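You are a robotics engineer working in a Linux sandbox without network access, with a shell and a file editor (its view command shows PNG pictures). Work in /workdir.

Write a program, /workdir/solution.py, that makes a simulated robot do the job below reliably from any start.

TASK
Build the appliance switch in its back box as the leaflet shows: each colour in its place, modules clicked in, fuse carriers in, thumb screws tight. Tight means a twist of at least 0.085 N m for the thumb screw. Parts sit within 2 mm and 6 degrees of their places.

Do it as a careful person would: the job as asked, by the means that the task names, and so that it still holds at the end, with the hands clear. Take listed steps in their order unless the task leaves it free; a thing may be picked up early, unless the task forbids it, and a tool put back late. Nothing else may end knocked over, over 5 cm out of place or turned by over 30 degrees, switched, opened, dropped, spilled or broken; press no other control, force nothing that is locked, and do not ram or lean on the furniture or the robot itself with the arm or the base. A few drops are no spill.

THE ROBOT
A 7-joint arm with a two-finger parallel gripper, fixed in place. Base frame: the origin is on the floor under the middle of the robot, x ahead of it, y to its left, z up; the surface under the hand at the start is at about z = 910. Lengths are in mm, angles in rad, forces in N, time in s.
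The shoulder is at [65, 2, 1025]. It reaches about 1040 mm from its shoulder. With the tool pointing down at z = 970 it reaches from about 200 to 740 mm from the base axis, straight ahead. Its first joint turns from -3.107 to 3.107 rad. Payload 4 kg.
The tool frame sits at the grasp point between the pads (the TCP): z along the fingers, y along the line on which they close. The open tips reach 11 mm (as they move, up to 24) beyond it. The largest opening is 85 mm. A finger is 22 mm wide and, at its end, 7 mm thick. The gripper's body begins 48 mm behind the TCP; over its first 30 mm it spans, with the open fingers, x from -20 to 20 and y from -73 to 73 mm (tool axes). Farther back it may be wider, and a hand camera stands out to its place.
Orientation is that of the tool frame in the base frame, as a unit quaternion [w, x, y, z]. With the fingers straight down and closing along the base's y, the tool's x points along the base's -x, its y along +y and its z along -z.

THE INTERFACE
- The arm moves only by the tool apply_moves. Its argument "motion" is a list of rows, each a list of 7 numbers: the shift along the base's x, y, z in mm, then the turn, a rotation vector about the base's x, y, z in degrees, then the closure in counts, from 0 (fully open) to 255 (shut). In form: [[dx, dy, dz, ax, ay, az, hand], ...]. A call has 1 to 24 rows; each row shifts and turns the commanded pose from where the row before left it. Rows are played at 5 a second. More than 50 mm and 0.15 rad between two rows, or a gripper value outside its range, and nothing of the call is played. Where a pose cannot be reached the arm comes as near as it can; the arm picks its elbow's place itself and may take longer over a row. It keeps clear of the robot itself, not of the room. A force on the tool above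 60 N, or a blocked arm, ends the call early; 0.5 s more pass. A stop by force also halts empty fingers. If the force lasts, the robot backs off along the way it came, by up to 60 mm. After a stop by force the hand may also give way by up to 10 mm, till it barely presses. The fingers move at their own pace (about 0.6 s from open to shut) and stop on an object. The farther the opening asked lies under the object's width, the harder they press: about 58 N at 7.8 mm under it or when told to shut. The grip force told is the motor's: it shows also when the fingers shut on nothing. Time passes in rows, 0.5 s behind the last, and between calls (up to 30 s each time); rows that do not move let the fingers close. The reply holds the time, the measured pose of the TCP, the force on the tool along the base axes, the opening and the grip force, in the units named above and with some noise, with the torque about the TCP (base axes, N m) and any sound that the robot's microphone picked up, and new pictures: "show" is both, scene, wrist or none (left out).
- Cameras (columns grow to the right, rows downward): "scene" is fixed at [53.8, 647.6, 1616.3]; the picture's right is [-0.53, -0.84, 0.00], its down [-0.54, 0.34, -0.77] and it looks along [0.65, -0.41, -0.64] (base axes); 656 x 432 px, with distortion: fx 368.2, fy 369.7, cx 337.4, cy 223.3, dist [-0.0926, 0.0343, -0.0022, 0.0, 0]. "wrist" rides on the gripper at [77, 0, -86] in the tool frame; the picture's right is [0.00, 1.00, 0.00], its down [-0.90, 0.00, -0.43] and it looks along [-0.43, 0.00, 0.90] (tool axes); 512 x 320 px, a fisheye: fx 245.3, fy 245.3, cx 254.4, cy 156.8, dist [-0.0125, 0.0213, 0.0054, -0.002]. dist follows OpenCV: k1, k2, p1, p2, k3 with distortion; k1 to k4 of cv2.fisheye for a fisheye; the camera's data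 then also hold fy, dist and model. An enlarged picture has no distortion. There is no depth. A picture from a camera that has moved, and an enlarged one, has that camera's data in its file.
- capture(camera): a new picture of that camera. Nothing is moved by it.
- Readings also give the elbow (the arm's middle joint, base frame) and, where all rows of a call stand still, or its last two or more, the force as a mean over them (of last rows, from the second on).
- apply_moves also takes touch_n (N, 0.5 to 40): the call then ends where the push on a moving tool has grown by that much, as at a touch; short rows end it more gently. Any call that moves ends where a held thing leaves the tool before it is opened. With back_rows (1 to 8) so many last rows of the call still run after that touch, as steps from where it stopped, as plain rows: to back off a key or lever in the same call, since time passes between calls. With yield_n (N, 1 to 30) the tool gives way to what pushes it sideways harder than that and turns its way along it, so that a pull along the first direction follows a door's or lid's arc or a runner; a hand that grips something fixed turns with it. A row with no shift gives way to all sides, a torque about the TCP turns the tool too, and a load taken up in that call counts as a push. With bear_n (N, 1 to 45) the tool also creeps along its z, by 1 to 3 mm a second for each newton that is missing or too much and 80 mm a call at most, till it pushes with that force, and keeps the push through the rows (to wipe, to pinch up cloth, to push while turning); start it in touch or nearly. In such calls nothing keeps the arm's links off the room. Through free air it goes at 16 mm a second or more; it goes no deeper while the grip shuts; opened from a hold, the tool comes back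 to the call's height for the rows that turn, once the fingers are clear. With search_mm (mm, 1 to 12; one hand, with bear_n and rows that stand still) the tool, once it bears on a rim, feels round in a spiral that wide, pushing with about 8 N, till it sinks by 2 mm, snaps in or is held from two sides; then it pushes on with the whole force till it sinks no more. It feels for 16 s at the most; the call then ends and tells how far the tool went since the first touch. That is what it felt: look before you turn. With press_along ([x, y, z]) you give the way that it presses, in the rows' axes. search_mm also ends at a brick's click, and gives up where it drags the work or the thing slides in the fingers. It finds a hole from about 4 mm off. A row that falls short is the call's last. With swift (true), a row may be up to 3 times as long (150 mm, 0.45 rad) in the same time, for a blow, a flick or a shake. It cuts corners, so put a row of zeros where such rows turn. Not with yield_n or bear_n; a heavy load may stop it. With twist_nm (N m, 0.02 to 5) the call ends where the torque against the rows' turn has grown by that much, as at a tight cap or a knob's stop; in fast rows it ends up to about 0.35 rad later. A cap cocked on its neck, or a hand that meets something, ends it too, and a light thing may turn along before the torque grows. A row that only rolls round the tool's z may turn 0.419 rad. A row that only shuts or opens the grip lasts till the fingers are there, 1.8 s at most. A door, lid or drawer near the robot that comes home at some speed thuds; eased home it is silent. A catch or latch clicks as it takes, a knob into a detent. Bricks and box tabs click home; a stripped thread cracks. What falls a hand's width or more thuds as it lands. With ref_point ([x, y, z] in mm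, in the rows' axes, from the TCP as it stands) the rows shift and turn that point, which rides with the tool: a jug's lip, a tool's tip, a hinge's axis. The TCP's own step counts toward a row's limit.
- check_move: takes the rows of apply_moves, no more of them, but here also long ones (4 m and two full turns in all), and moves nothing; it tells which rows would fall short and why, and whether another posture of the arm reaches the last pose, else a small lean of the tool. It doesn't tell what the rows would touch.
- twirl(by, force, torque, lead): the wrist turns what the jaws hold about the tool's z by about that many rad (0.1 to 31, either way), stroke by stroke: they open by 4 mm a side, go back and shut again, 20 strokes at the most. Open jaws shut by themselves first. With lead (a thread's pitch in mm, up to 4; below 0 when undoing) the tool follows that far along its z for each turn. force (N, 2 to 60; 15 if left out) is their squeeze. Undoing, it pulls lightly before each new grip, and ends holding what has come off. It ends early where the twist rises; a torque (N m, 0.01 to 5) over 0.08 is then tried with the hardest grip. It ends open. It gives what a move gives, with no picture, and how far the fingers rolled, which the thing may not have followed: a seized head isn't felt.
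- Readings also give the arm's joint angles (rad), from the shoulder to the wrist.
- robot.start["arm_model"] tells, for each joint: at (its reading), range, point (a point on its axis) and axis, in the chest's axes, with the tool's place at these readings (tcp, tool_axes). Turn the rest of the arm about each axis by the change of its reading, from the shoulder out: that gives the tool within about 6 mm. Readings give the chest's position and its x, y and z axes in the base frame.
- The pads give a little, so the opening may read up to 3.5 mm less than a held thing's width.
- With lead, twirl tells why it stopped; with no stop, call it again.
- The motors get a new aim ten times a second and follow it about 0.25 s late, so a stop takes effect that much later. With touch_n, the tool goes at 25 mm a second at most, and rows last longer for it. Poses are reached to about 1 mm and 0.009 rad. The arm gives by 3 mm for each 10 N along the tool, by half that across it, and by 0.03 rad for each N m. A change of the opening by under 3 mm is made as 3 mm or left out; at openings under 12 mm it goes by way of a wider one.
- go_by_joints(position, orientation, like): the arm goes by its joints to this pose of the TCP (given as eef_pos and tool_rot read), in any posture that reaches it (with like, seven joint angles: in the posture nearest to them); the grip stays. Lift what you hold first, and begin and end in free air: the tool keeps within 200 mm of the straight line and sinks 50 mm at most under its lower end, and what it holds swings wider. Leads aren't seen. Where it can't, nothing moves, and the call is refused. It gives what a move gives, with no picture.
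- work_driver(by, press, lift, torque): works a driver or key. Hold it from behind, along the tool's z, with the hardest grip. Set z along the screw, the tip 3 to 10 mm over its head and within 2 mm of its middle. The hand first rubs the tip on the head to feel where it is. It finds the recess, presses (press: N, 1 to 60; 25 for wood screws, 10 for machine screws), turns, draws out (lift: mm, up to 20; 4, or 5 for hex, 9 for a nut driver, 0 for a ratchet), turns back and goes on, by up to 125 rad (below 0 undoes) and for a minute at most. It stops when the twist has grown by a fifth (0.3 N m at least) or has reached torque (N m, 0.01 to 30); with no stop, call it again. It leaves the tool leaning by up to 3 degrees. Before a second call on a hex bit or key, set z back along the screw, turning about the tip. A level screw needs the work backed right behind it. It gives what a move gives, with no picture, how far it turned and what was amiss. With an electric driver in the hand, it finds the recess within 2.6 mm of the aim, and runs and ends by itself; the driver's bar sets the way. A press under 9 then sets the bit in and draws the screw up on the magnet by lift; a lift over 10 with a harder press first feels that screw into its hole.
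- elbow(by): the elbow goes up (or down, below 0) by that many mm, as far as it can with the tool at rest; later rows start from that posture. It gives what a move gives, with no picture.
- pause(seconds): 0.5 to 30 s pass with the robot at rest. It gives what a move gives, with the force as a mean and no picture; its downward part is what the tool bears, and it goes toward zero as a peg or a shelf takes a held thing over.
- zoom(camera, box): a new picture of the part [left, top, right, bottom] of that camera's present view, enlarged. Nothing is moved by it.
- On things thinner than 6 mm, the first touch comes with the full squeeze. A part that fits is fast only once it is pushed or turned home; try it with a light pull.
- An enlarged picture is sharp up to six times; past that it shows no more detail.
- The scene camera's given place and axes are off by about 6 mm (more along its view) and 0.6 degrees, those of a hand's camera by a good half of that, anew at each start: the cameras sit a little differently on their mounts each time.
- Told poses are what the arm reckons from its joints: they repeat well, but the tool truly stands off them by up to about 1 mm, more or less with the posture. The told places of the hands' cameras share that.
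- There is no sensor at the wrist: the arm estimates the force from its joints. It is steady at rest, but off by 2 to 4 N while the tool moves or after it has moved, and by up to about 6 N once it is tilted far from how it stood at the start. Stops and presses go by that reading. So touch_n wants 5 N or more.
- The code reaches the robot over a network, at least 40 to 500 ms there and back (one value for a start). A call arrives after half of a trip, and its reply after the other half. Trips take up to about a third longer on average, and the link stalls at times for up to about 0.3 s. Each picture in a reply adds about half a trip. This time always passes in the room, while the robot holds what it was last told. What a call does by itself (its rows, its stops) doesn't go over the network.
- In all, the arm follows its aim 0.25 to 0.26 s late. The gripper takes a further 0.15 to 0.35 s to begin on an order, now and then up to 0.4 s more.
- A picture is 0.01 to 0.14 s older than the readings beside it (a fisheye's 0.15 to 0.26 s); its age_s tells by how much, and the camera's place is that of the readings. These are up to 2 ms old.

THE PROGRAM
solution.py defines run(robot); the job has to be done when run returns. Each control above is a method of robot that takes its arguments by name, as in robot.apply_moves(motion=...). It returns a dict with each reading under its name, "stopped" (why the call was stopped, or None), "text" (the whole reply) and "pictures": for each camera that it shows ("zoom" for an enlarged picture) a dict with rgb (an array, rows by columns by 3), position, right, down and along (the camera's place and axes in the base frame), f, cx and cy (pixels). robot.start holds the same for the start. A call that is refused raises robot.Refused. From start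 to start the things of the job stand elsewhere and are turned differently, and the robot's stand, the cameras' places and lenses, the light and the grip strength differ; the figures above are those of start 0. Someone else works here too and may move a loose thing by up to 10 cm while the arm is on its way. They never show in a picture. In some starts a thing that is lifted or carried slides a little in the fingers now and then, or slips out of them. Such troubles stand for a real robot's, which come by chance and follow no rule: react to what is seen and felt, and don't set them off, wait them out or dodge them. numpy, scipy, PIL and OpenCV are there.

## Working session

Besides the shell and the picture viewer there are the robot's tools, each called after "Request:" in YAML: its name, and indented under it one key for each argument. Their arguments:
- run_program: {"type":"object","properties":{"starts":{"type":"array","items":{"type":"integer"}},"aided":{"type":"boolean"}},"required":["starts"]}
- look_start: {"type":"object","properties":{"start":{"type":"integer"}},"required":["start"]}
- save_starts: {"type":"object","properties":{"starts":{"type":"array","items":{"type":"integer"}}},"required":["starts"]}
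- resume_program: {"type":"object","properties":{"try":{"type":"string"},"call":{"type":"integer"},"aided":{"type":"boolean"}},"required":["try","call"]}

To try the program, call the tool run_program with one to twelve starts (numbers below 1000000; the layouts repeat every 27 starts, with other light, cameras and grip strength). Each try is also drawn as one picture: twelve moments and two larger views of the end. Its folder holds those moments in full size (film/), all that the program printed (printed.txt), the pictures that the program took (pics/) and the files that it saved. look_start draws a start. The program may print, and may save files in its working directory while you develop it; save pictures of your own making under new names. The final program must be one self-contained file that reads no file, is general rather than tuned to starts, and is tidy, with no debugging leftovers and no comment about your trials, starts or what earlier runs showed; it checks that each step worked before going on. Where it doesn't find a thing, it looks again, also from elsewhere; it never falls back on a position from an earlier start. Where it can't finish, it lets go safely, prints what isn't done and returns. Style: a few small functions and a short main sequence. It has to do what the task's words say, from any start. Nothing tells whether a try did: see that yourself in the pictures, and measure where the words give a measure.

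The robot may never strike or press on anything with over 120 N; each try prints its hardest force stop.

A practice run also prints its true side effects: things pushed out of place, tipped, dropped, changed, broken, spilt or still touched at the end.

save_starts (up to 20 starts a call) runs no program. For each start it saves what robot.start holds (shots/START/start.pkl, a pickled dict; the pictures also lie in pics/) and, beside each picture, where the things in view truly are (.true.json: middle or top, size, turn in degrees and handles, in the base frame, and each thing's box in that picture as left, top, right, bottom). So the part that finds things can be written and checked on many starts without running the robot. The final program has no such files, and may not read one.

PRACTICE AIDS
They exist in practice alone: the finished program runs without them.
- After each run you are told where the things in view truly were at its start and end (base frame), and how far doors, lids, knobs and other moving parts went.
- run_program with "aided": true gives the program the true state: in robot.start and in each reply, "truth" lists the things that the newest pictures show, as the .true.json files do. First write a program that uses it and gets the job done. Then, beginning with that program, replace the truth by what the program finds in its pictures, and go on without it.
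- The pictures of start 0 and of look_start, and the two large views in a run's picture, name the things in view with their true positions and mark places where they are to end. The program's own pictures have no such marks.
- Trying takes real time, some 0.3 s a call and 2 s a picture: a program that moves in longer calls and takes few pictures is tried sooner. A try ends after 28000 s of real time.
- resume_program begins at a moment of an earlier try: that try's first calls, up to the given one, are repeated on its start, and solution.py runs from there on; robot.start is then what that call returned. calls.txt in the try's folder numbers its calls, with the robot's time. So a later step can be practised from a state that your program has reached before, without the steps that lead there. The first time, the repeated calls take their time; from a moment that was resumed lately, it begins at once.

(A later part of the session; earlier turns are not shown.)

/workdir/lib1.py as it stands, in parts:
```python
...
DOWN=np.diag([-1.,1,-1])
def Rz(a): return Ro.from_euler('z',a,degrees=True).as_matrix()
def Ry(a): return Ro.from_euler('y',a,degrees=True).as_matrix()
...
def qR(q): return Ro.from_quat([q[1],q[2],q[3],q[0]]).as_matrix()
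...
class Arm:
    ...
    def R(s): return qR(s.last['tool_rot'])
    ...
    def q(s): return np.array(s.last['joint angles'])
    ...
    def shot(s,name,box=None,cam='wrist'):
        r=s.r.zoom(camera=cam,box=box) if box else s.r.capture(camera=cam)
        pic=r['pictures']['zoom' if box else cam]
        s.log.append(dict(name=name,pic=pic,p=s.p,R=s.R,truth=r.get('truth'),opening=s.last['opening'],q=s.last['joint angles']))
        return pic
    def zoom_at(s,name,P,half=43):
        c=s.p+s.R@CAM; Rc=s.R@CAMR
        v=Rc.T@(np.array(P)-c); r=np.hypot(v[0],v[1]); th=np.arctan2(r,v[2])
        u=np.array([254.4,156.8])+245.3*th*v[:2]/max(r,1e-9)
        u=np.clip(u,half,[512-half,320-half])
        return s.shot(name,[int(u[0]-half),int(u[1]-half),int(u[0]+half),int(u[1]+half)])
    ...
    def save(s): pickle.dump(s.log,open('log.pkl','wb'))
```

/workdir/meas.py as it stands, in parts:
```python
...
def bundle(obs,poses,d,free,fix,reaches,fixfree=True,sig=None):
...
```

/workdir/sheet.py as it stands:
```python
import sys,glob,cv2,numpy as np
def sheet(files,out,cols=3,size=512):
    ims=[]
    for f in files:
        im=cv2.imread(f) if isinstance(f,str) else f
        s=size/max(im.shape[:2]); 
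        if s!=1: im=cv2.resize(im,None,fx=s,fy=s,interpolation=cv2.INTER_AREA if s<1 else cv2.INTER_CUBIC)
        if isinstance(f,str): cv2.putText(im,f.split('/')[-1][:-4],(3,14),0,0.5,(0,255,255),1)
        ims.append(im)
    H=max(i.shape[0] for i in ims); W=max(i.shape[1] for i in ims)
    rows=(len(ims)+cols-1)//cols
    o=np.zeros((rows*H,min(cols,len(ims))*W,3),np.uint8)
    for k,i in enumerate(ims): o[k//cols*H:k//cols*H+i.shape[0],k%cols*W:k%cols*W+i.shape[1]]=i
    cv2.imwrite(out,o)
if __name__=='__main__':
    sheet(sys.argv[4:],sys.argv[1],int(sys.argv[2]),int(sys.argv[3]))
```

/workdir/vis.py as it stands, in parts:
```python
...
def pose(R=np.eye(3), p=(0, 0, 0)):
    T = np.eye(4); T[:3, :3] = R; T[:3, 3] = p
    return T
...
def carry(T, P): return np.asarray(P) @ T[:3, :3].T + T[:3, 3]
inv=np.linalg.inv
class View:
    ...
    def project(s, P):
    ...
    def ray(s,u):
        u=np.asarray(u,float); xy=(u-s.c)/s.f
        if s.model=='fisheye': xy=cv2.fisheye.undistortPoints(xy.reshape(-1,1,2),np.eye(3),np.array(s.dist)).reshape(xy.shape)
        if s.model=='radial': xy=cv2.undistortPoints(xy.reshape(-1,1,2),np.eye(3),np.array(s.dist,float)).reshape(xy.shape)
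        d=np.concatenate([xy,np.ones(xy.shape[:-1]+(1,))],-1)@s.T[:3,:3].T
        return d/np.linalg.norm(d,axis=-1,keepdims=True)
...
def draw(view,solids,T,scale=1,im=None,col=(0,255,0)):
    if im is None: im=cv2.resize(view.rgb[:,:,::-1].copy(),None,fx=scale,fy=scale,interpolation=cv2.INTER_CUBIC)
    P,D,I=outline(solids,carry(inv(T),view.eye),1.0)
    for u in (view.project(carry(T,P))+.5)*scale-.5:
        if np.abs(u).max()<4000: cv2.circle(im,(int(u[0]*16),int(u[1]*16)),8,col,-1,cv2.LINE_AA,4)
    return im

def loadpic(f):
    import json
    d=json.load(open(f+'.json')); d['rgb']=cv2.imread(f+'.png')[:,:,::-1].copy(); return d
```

View /workdir/v/b.png

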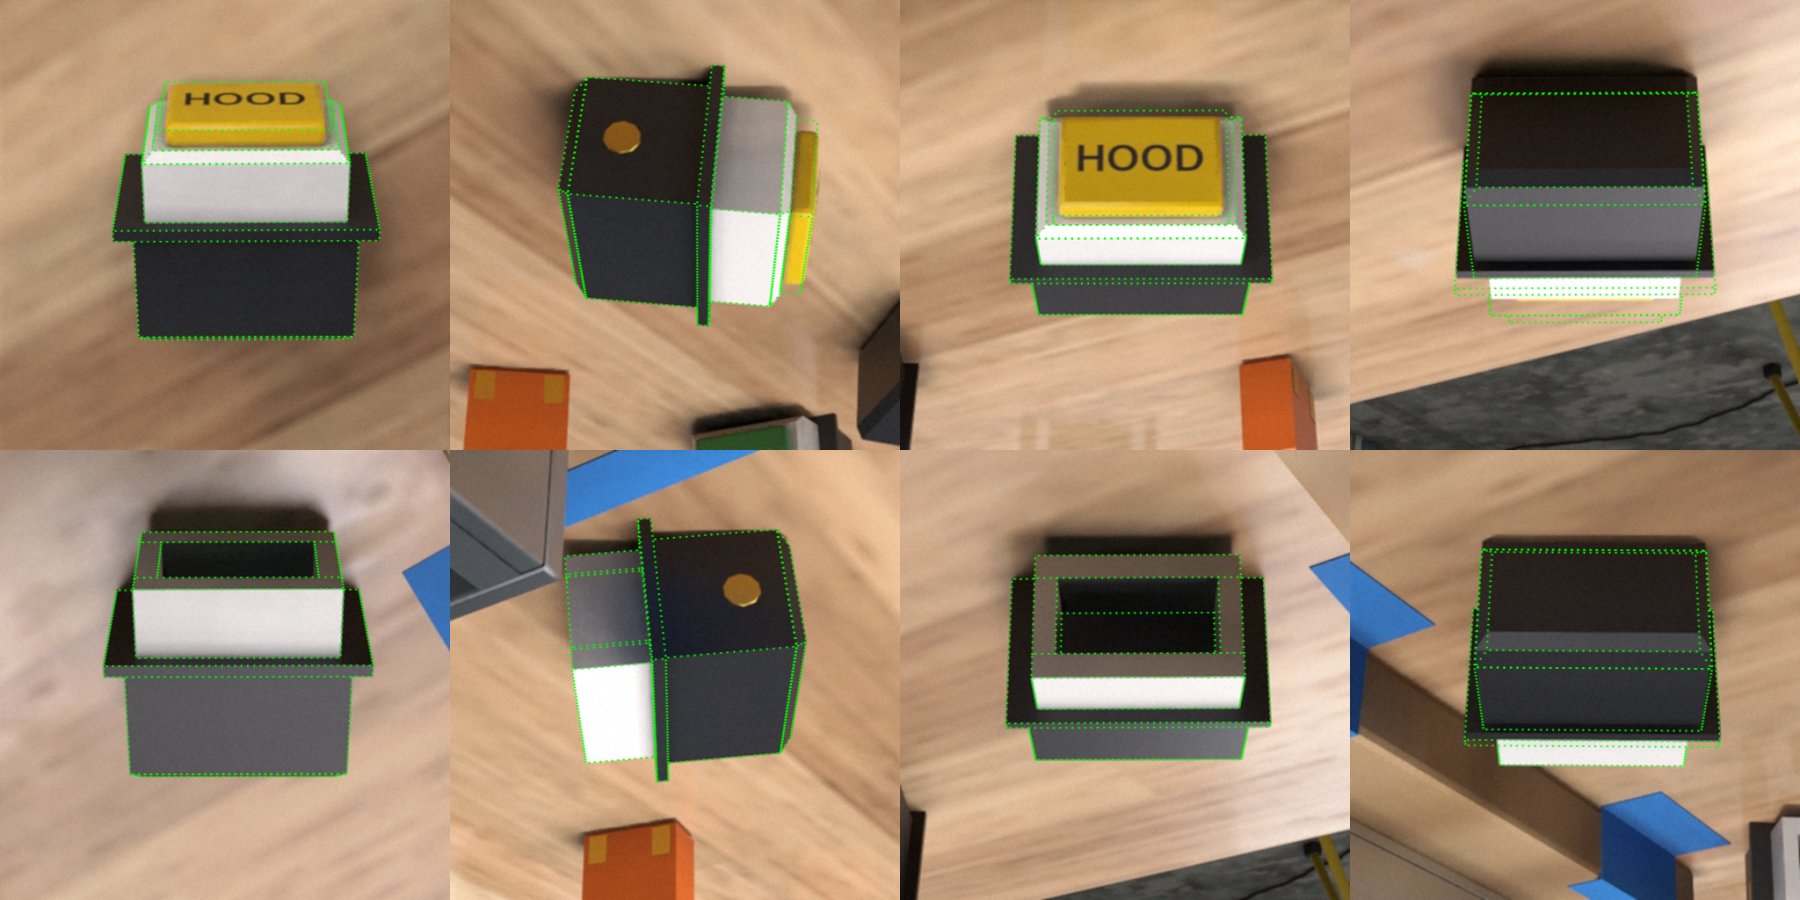

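```bash
cd /workdir; cat > m3.py <<'EOF'
from meas import *
import pickle
fix,d=pickle.load(open('m2.pkl','rb'))
V=lambda r,n: View(loadpic(f'runs/{r:03d}_start0/pics/{n:03d}_zoom'),fix)
def tri(L):
    A=0;b=0
    for v,u in L:
        r=v.ray(np.array(u,float)); M=np.eye(3)-np.outer(r,r); A=A+M; b=b+M@v.eye
    X=np.linalg.solve(A,b); return X,[np.linalg.norm(v.project(X)-u).round(1) for v,u in L]
k=512/450
print(tri([(V(4,3),(119.5,270.5)),(V(5,41),(118*k,255*k)),(V(5,44),(211*k,155*k))]))
print(tri([(V(4,3),(433,270.5)),(V(5,41),(372*k,254*k)),(V(5,47),(253*k,136*k))]))
obs=[(V(4,3),'box',box),(V(4,4),'box',box),(V(4,5),'box',box),(V(5,41),'box',box),(V(5,44),'box',box),(V(5,47),'box',box),(V(3,6),'box',box)]
a=tri([(V(4,3),(119.5,270.5)),(V(5,41),(118*k,255*k)),(V(5,44),(211*k,155*k))])[0]; b=tri([(V(4,3),(433,270.5)),(V(5,41),(372*k,254*k)),(V(5,47),(253*k,136*k))])[0]
poses=dict(box=pose(Rz(-90),(a+b)/2))
fix,poses,d=bundle(obs,poses,d,'BX BY BH'.split(),fix,[8,6],False)
fix,poses,d=bundle(obs,poses,d,'BX BY BH Bt lw ld gw sw gh sh bhw hx'.split(),fix,[6,4,3,3],False)
sheet([draw(v,mk(d),poses[n]) for v,n,mk in obs[:6]],'v/b.png',3,600)
pickle.dump((fix,d),open('m3.pkl','wb'))
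EOF
time python3 m3.py
```

```text
(array([478.53,  40.79, 958.28]), [np.float64(1.3), np.float64(2.7), np.float64(2.3)])
(array([478.5 , 161.04, 959.3 ]), [np.float64(1.4), np.float64(1.4), np.float64(3.1)])
8 med 1.55
6 med 1.27
fix [-0.11  1.08  0.52] [-0.38 -0.36  0.1 ]
box [478.41 100.85 958.7 ] [  0.6    0.3  -90.05]
{'BX': 133.37, 'BY': 126.14, 'BH': 30.36}
6 med 1.16
4 med 0.97
3 med 0.88
3 med 0.82
fix [-0.11  1.08  0.52] [-0.38 -0.36  0.1 ]
box [478.47 100.37 958.25] [  0.11   0.02 -90.1 ]
{'BX': 132.21, 'BY': 126.5, 'BH': 28.86, 'Bt': 2.65, 'lw': 11.04, 'ld': 7.6, 'gw': 8.06, 'sw': 5.62, 'gh': -0.58, 'sh': -0.33, 'bhw': 5.0, 'hx': 60.56}
real	0m4.844s
user	0m7.650s
sys	0m0.124s
```

View /workdir/v/b.png

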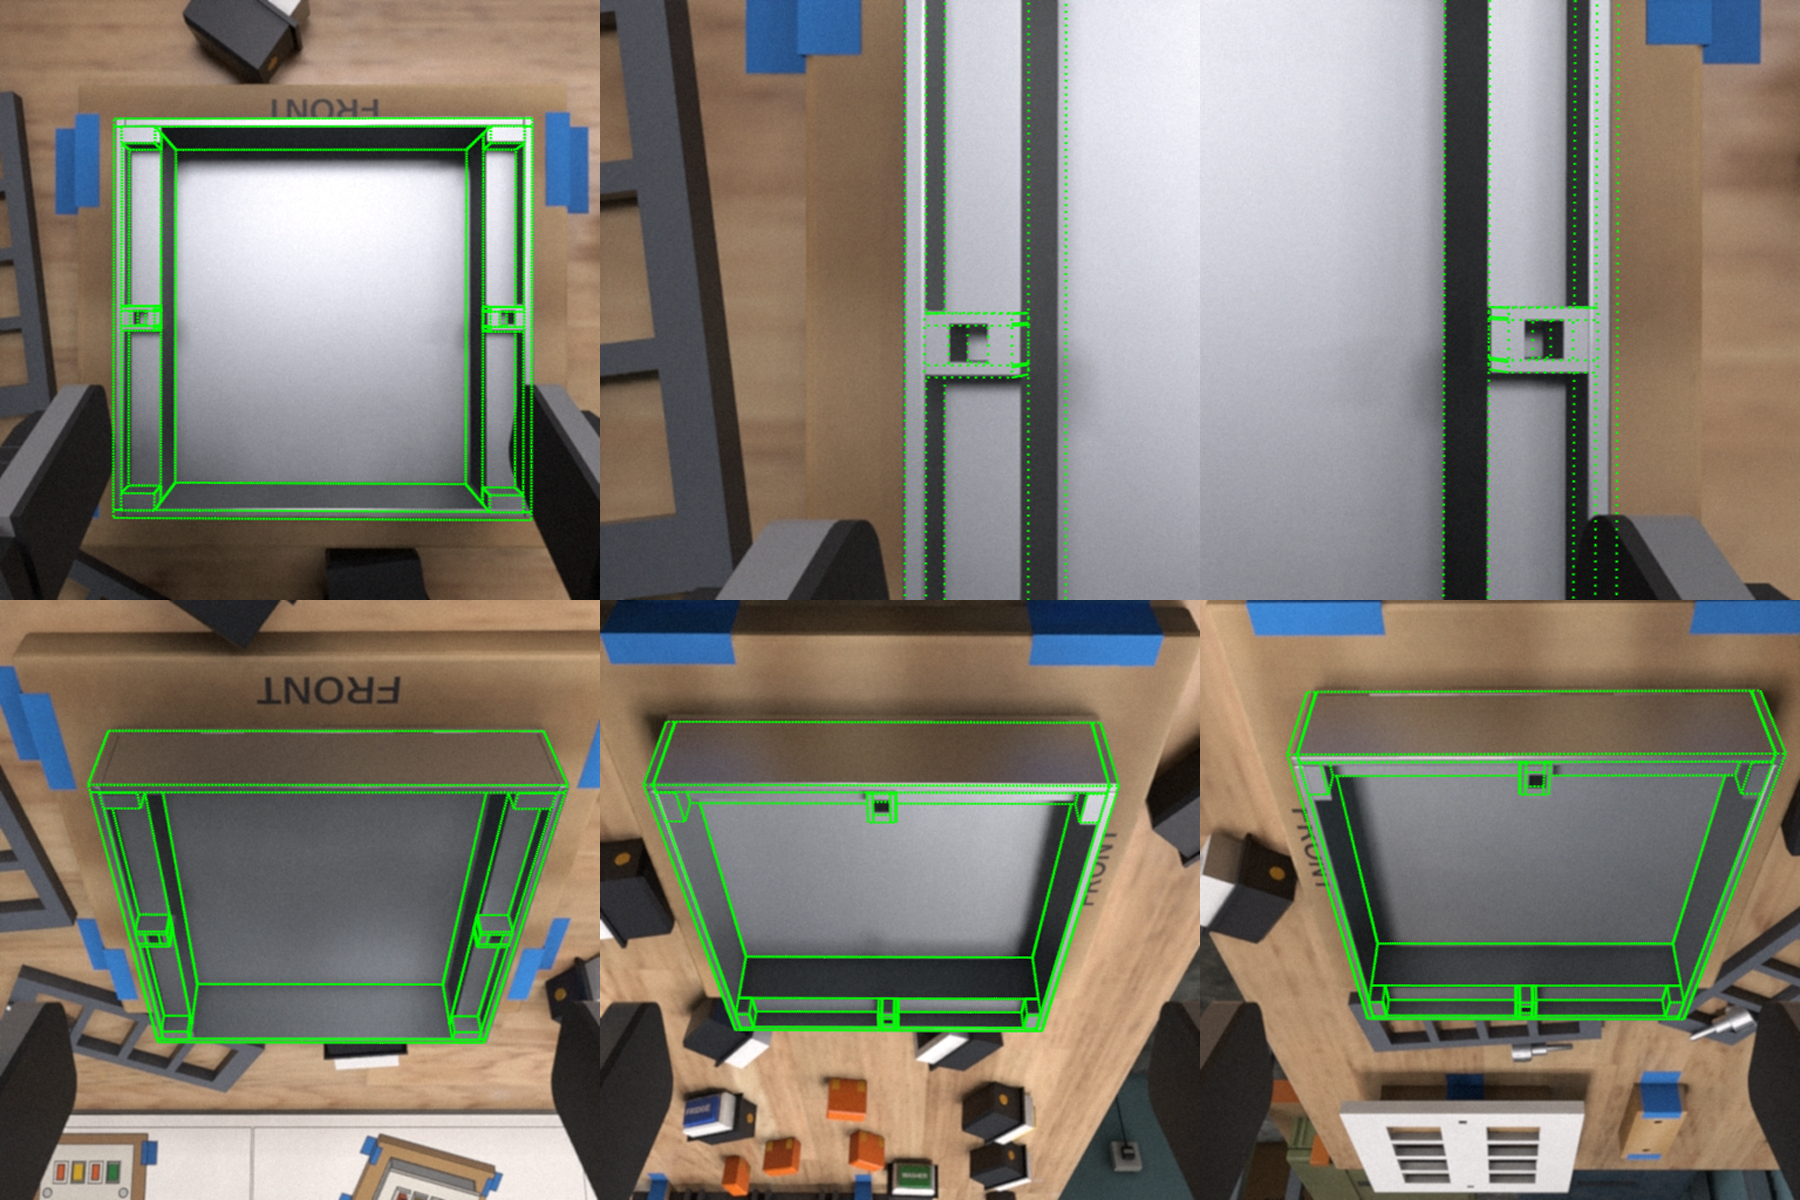

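```bash
cd /workdir; cat > m4.py <<'EOF'
from meas import *
import pickle,json
def truth(s):
    T={}
    for c in ('scene','wrist'):
        for t in json.load(open(f'shots/{s}/pics/000_{c}.true.json'))['things']: T[(t['name'],tuple(t['centre']))]=t
    return list(T.values())
def bench(s):
    t=[t for t in truth(s) if t['name']=='face plate'][0]; R=Rz(t['yaw']+90)
    return pose(R,np.array(t['centre'])*[1,1,0]+R@[35.5,285.5,0])
def view(s,c='scene'): return View(pickle.load(open(f'shots/{s}/start.pkl','rb'))['pictures'][c])
def tri(L):
    A=0;b=0
    for s,u in L:
        v=view(s); B=inv(bench(s)); r=B[:3,:3]@v.ray(np.array(u,float)); M=np.eye(3)-np.outer(r,r); A=A+M; b=b+M@carry(B,v.eye)
    X=np.linalg.solve(A,b); return X,[float(np.linalg.norm(view(s).project(carry(bench(s),X))-u).round(1)) for s,u in L]
if __name__=='__main__':
    print('cab front corner',tri([(6,(271,62)),(8,(385,99)),(10,(323,89)),(2,(515,103))]))
    print('cab back corner',tri([(6,(360,53)),(8,(465,95))]))
    print('leaflet TL',tri([(0,(297,135)),(2,(287,178)),(3,(279,109)),(4,(135,95)),(7,(33,182)),(8,(352,168))]))
    print('leaflet TR',tri([(0,(417,104)),(2,(402,173)),(3,(401,150)),(4,(281,19)),(7,(204,77)),(8,(474,199))]))
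    print('leaflet BL',tri([(0,(330,243)),(2,(301,281)),(4,(212,208)),(7,(139,287))]))
    print('leaflet BR',tri([(0,(438,198)),(3,(360,254)),(4,(327,108)),(7,(264,180)),(8,(433,307))]))
    ims=[]; P=[]
    for s in range(14):
        B=bench(s); v=view(s); print(s,B[:2,3],'base in bench',carry(inv(B),[60,0,0])[:2],'cam',carry(inv(B),v.eye))
        for t in truth(s): P.append((t['name'],carry(inv(B),t['centre'])))
        x,y=np.meshgrid(np.arange(400,-200,-1.),np.arange(650,-450,-1.),indexing='ij')
        u=v.project(carry(B,np.stack([x,y,x*0+912],-1))).astype(np.float32)
        if s in (0,4,5,7): 
            im=cv2.remap(v.rgb[:,:,::-1],u,None,cv2.INTER_CUBIC)
            for k in range(-400,700,100): cv2.line(im,(650-k,0),(650-k,600),(0,255,0),1); cv2.line(im,(0,400-k),(1100,400-k),(0,255,0),1); cv2.putText(im,str(k),(650-k,590),0,.5,(0,255,255)); cv2.putText(im,str(k),(0,400-k),0,.5,(0,255,255))
            ims.append(im)
    for n,p in P: cv2.circle(ims[0],(int(650-p[1]),int(400-p[0])),4,(255,0,0) if 'module' in n else (0,0,255) if 'carr' in n else (0,255,255) if 'screw' in n else (255,255,255),-1)
    sheet(ims,'v/a.png',2,900)
EOF
python3 m4.py
```

```text
cab front corner (array([ 108.65, -277.15, 1422.22]), [29.2, 32.9, 4.4, 3.0])
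cab back corner (array([-599.6 , -796.31, 1477.63]), [1.533977393456694e+28, 4.960281360480386e+26])
leaflet TL (array([ 397.66,  249.61, 1172.58]), [34.1, 24.2, 6.0, 34.4, 56.4, 10.2])
leaflet TR (array([ 417.83, -192.68, 1158.98]), [24.8, 14.9, 8.7, 21.5, 30.7, 16.1])
leaflet BL (array([  15.73,  328.2 , 1153.18]), [20.9, 44.7, 56.7, 37.1])
leaflet BR (array([ 255.4 , -207.48,  909.8 ]), [17.3, 9.6, 22.4, 40.4, 20.1])
0 [478.5 100.5] base in bench [-418.5 -100.5] cam [-424.7  547.1 1616.3]
1 [578.5 100.5] base in bench [-518.5 -100.5] cam [-179.6 -598.  1614.9]
2 [528.5 150.5] base in bench [-468.5 -150.5] cam [-473.6  497.6 1457.4]
3 [ 373.98 -302.22] base in bench [-435.72   -8.31] cam [ -86.13 -366.53 1455.7 ]
4 [528.5 150.5] base in bench [-468.5 -150.5] cam [-306.5  347.1 1615.1]
5 [578.5   0.5] base in bench [-518.5   -0.5] cam [-175.3  497.5 1615.5]
6 [578.5 -49.5] base in bench [-518.5   49.5] cam [-174.6 -598.2 1456.3]
7 [378.5 250.5] base in bench [-318.5 -250.5] cam [-326.6  396.6 1615.4]
8 [578.5   0.5] base in bench [-518.5   -0.5] cam [-355.1 -646.3 1457.6]
9 [578.5   0.5] base in bench [-518.5   -0.5] cam [-528.   645.4 1615.7]
10 [373.22 302.98] base in bench [-435.72    7.24] cam [-777.54 -564.24 1616.8 ]
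11 [578.5   0.5] base in bench [-518.5   -0.5] cam [-178.8  644.9 1616.4]
12 [528.5 100.5] base in bench [-468.5 -100.5] cam [-128.8 -596.4 1615.8]
13 [578.5   0.5] base in bench [-518.5   -0.5] cam [-177.4 -496.6 1455.7]
```

View /workdir/v/a.png

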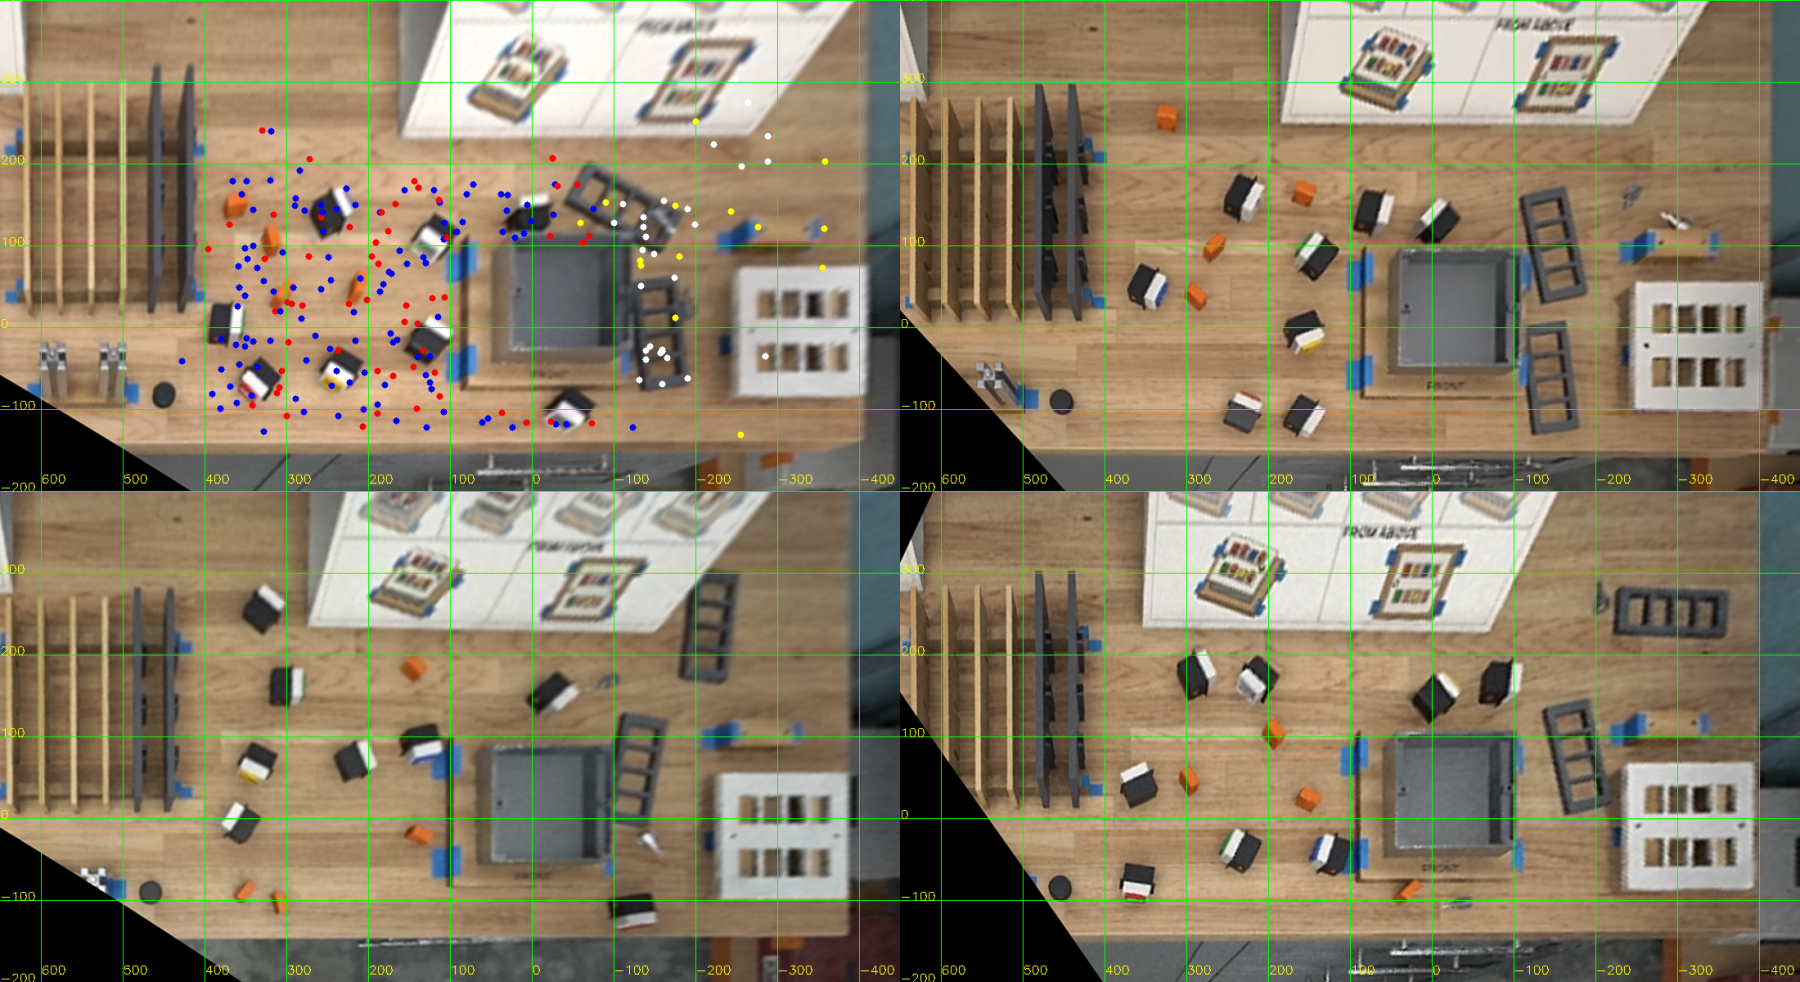

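```bash
cd /workdir
cat lib1.py > solution.py; cat >> solution.py <<'EOF'
import time
def swivel(r):
    p=np.array(r['eef_pos']); R=qR(r['tool_rot']); W=p-HA*R[:,2]; u=(W-S)/np.linalg.norm(W-S)
    side=np.cross([0,0,1],u); side/=np.linalg.norm(side); up=np.cross(u,side); e=np.array(r['elbow'])-S
    return round(float(np.degrees(np.arctan2(e@side,e@up))),1)
def run(robot):
    a=Arm(robot)
    t=[t for t in robot.start['truth'] if t['name']=='face plate'][0]; B=Rz(t['yaw']+90); o=np.array(t['centre'])*[1,1,0]+B@[35.5,285.5,0]
    def go(p,yaw=0,tilt=0):
        t=a.last['t']; P=o+B@np.array(p,float); R=B@Rz(yaw)@Ry(tilt)@DOWN
        a.go(P,R,step=48); e1=(a.p-P).round(1); t1=a.last['t']
        a.last=robot.pause(seconds=0.5)
        print('go',p,yaw,'dt %.1f'%(t1-t),e1,(a.p-P).round(1),np.degrees(Ro.from_matrix(a.R@R.T).as_rotvec()).round(2),a.q.round(2),swivel(a.last),'%.0f'%time.time())
    print(a.q,swivel(a.last))
    go([30,0,1130]); a.shot('s0'); a.shot('z0',[126,0,382,256])
    go([30,260,1130]); a.shot('s1'); a.shot('z1',[126,0,382,256])
    go([0,0,1030]); a.zoom_at('box',o+[0,0,955],125)
    go([0,0,1030],60); a.zoom_at('box',o+[0,0,955],125)
    go([30,-240,1130]); a.shot('s2'); a.shot('z2',[126,0,382,256])
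    for yaw in (0,70,-70):
        go([-35,-285,1020],yaw); a.zoom_at('plate',o+B@[-35,-285,940],125)
    a.save()
EOF
```

```text
(no output)
```

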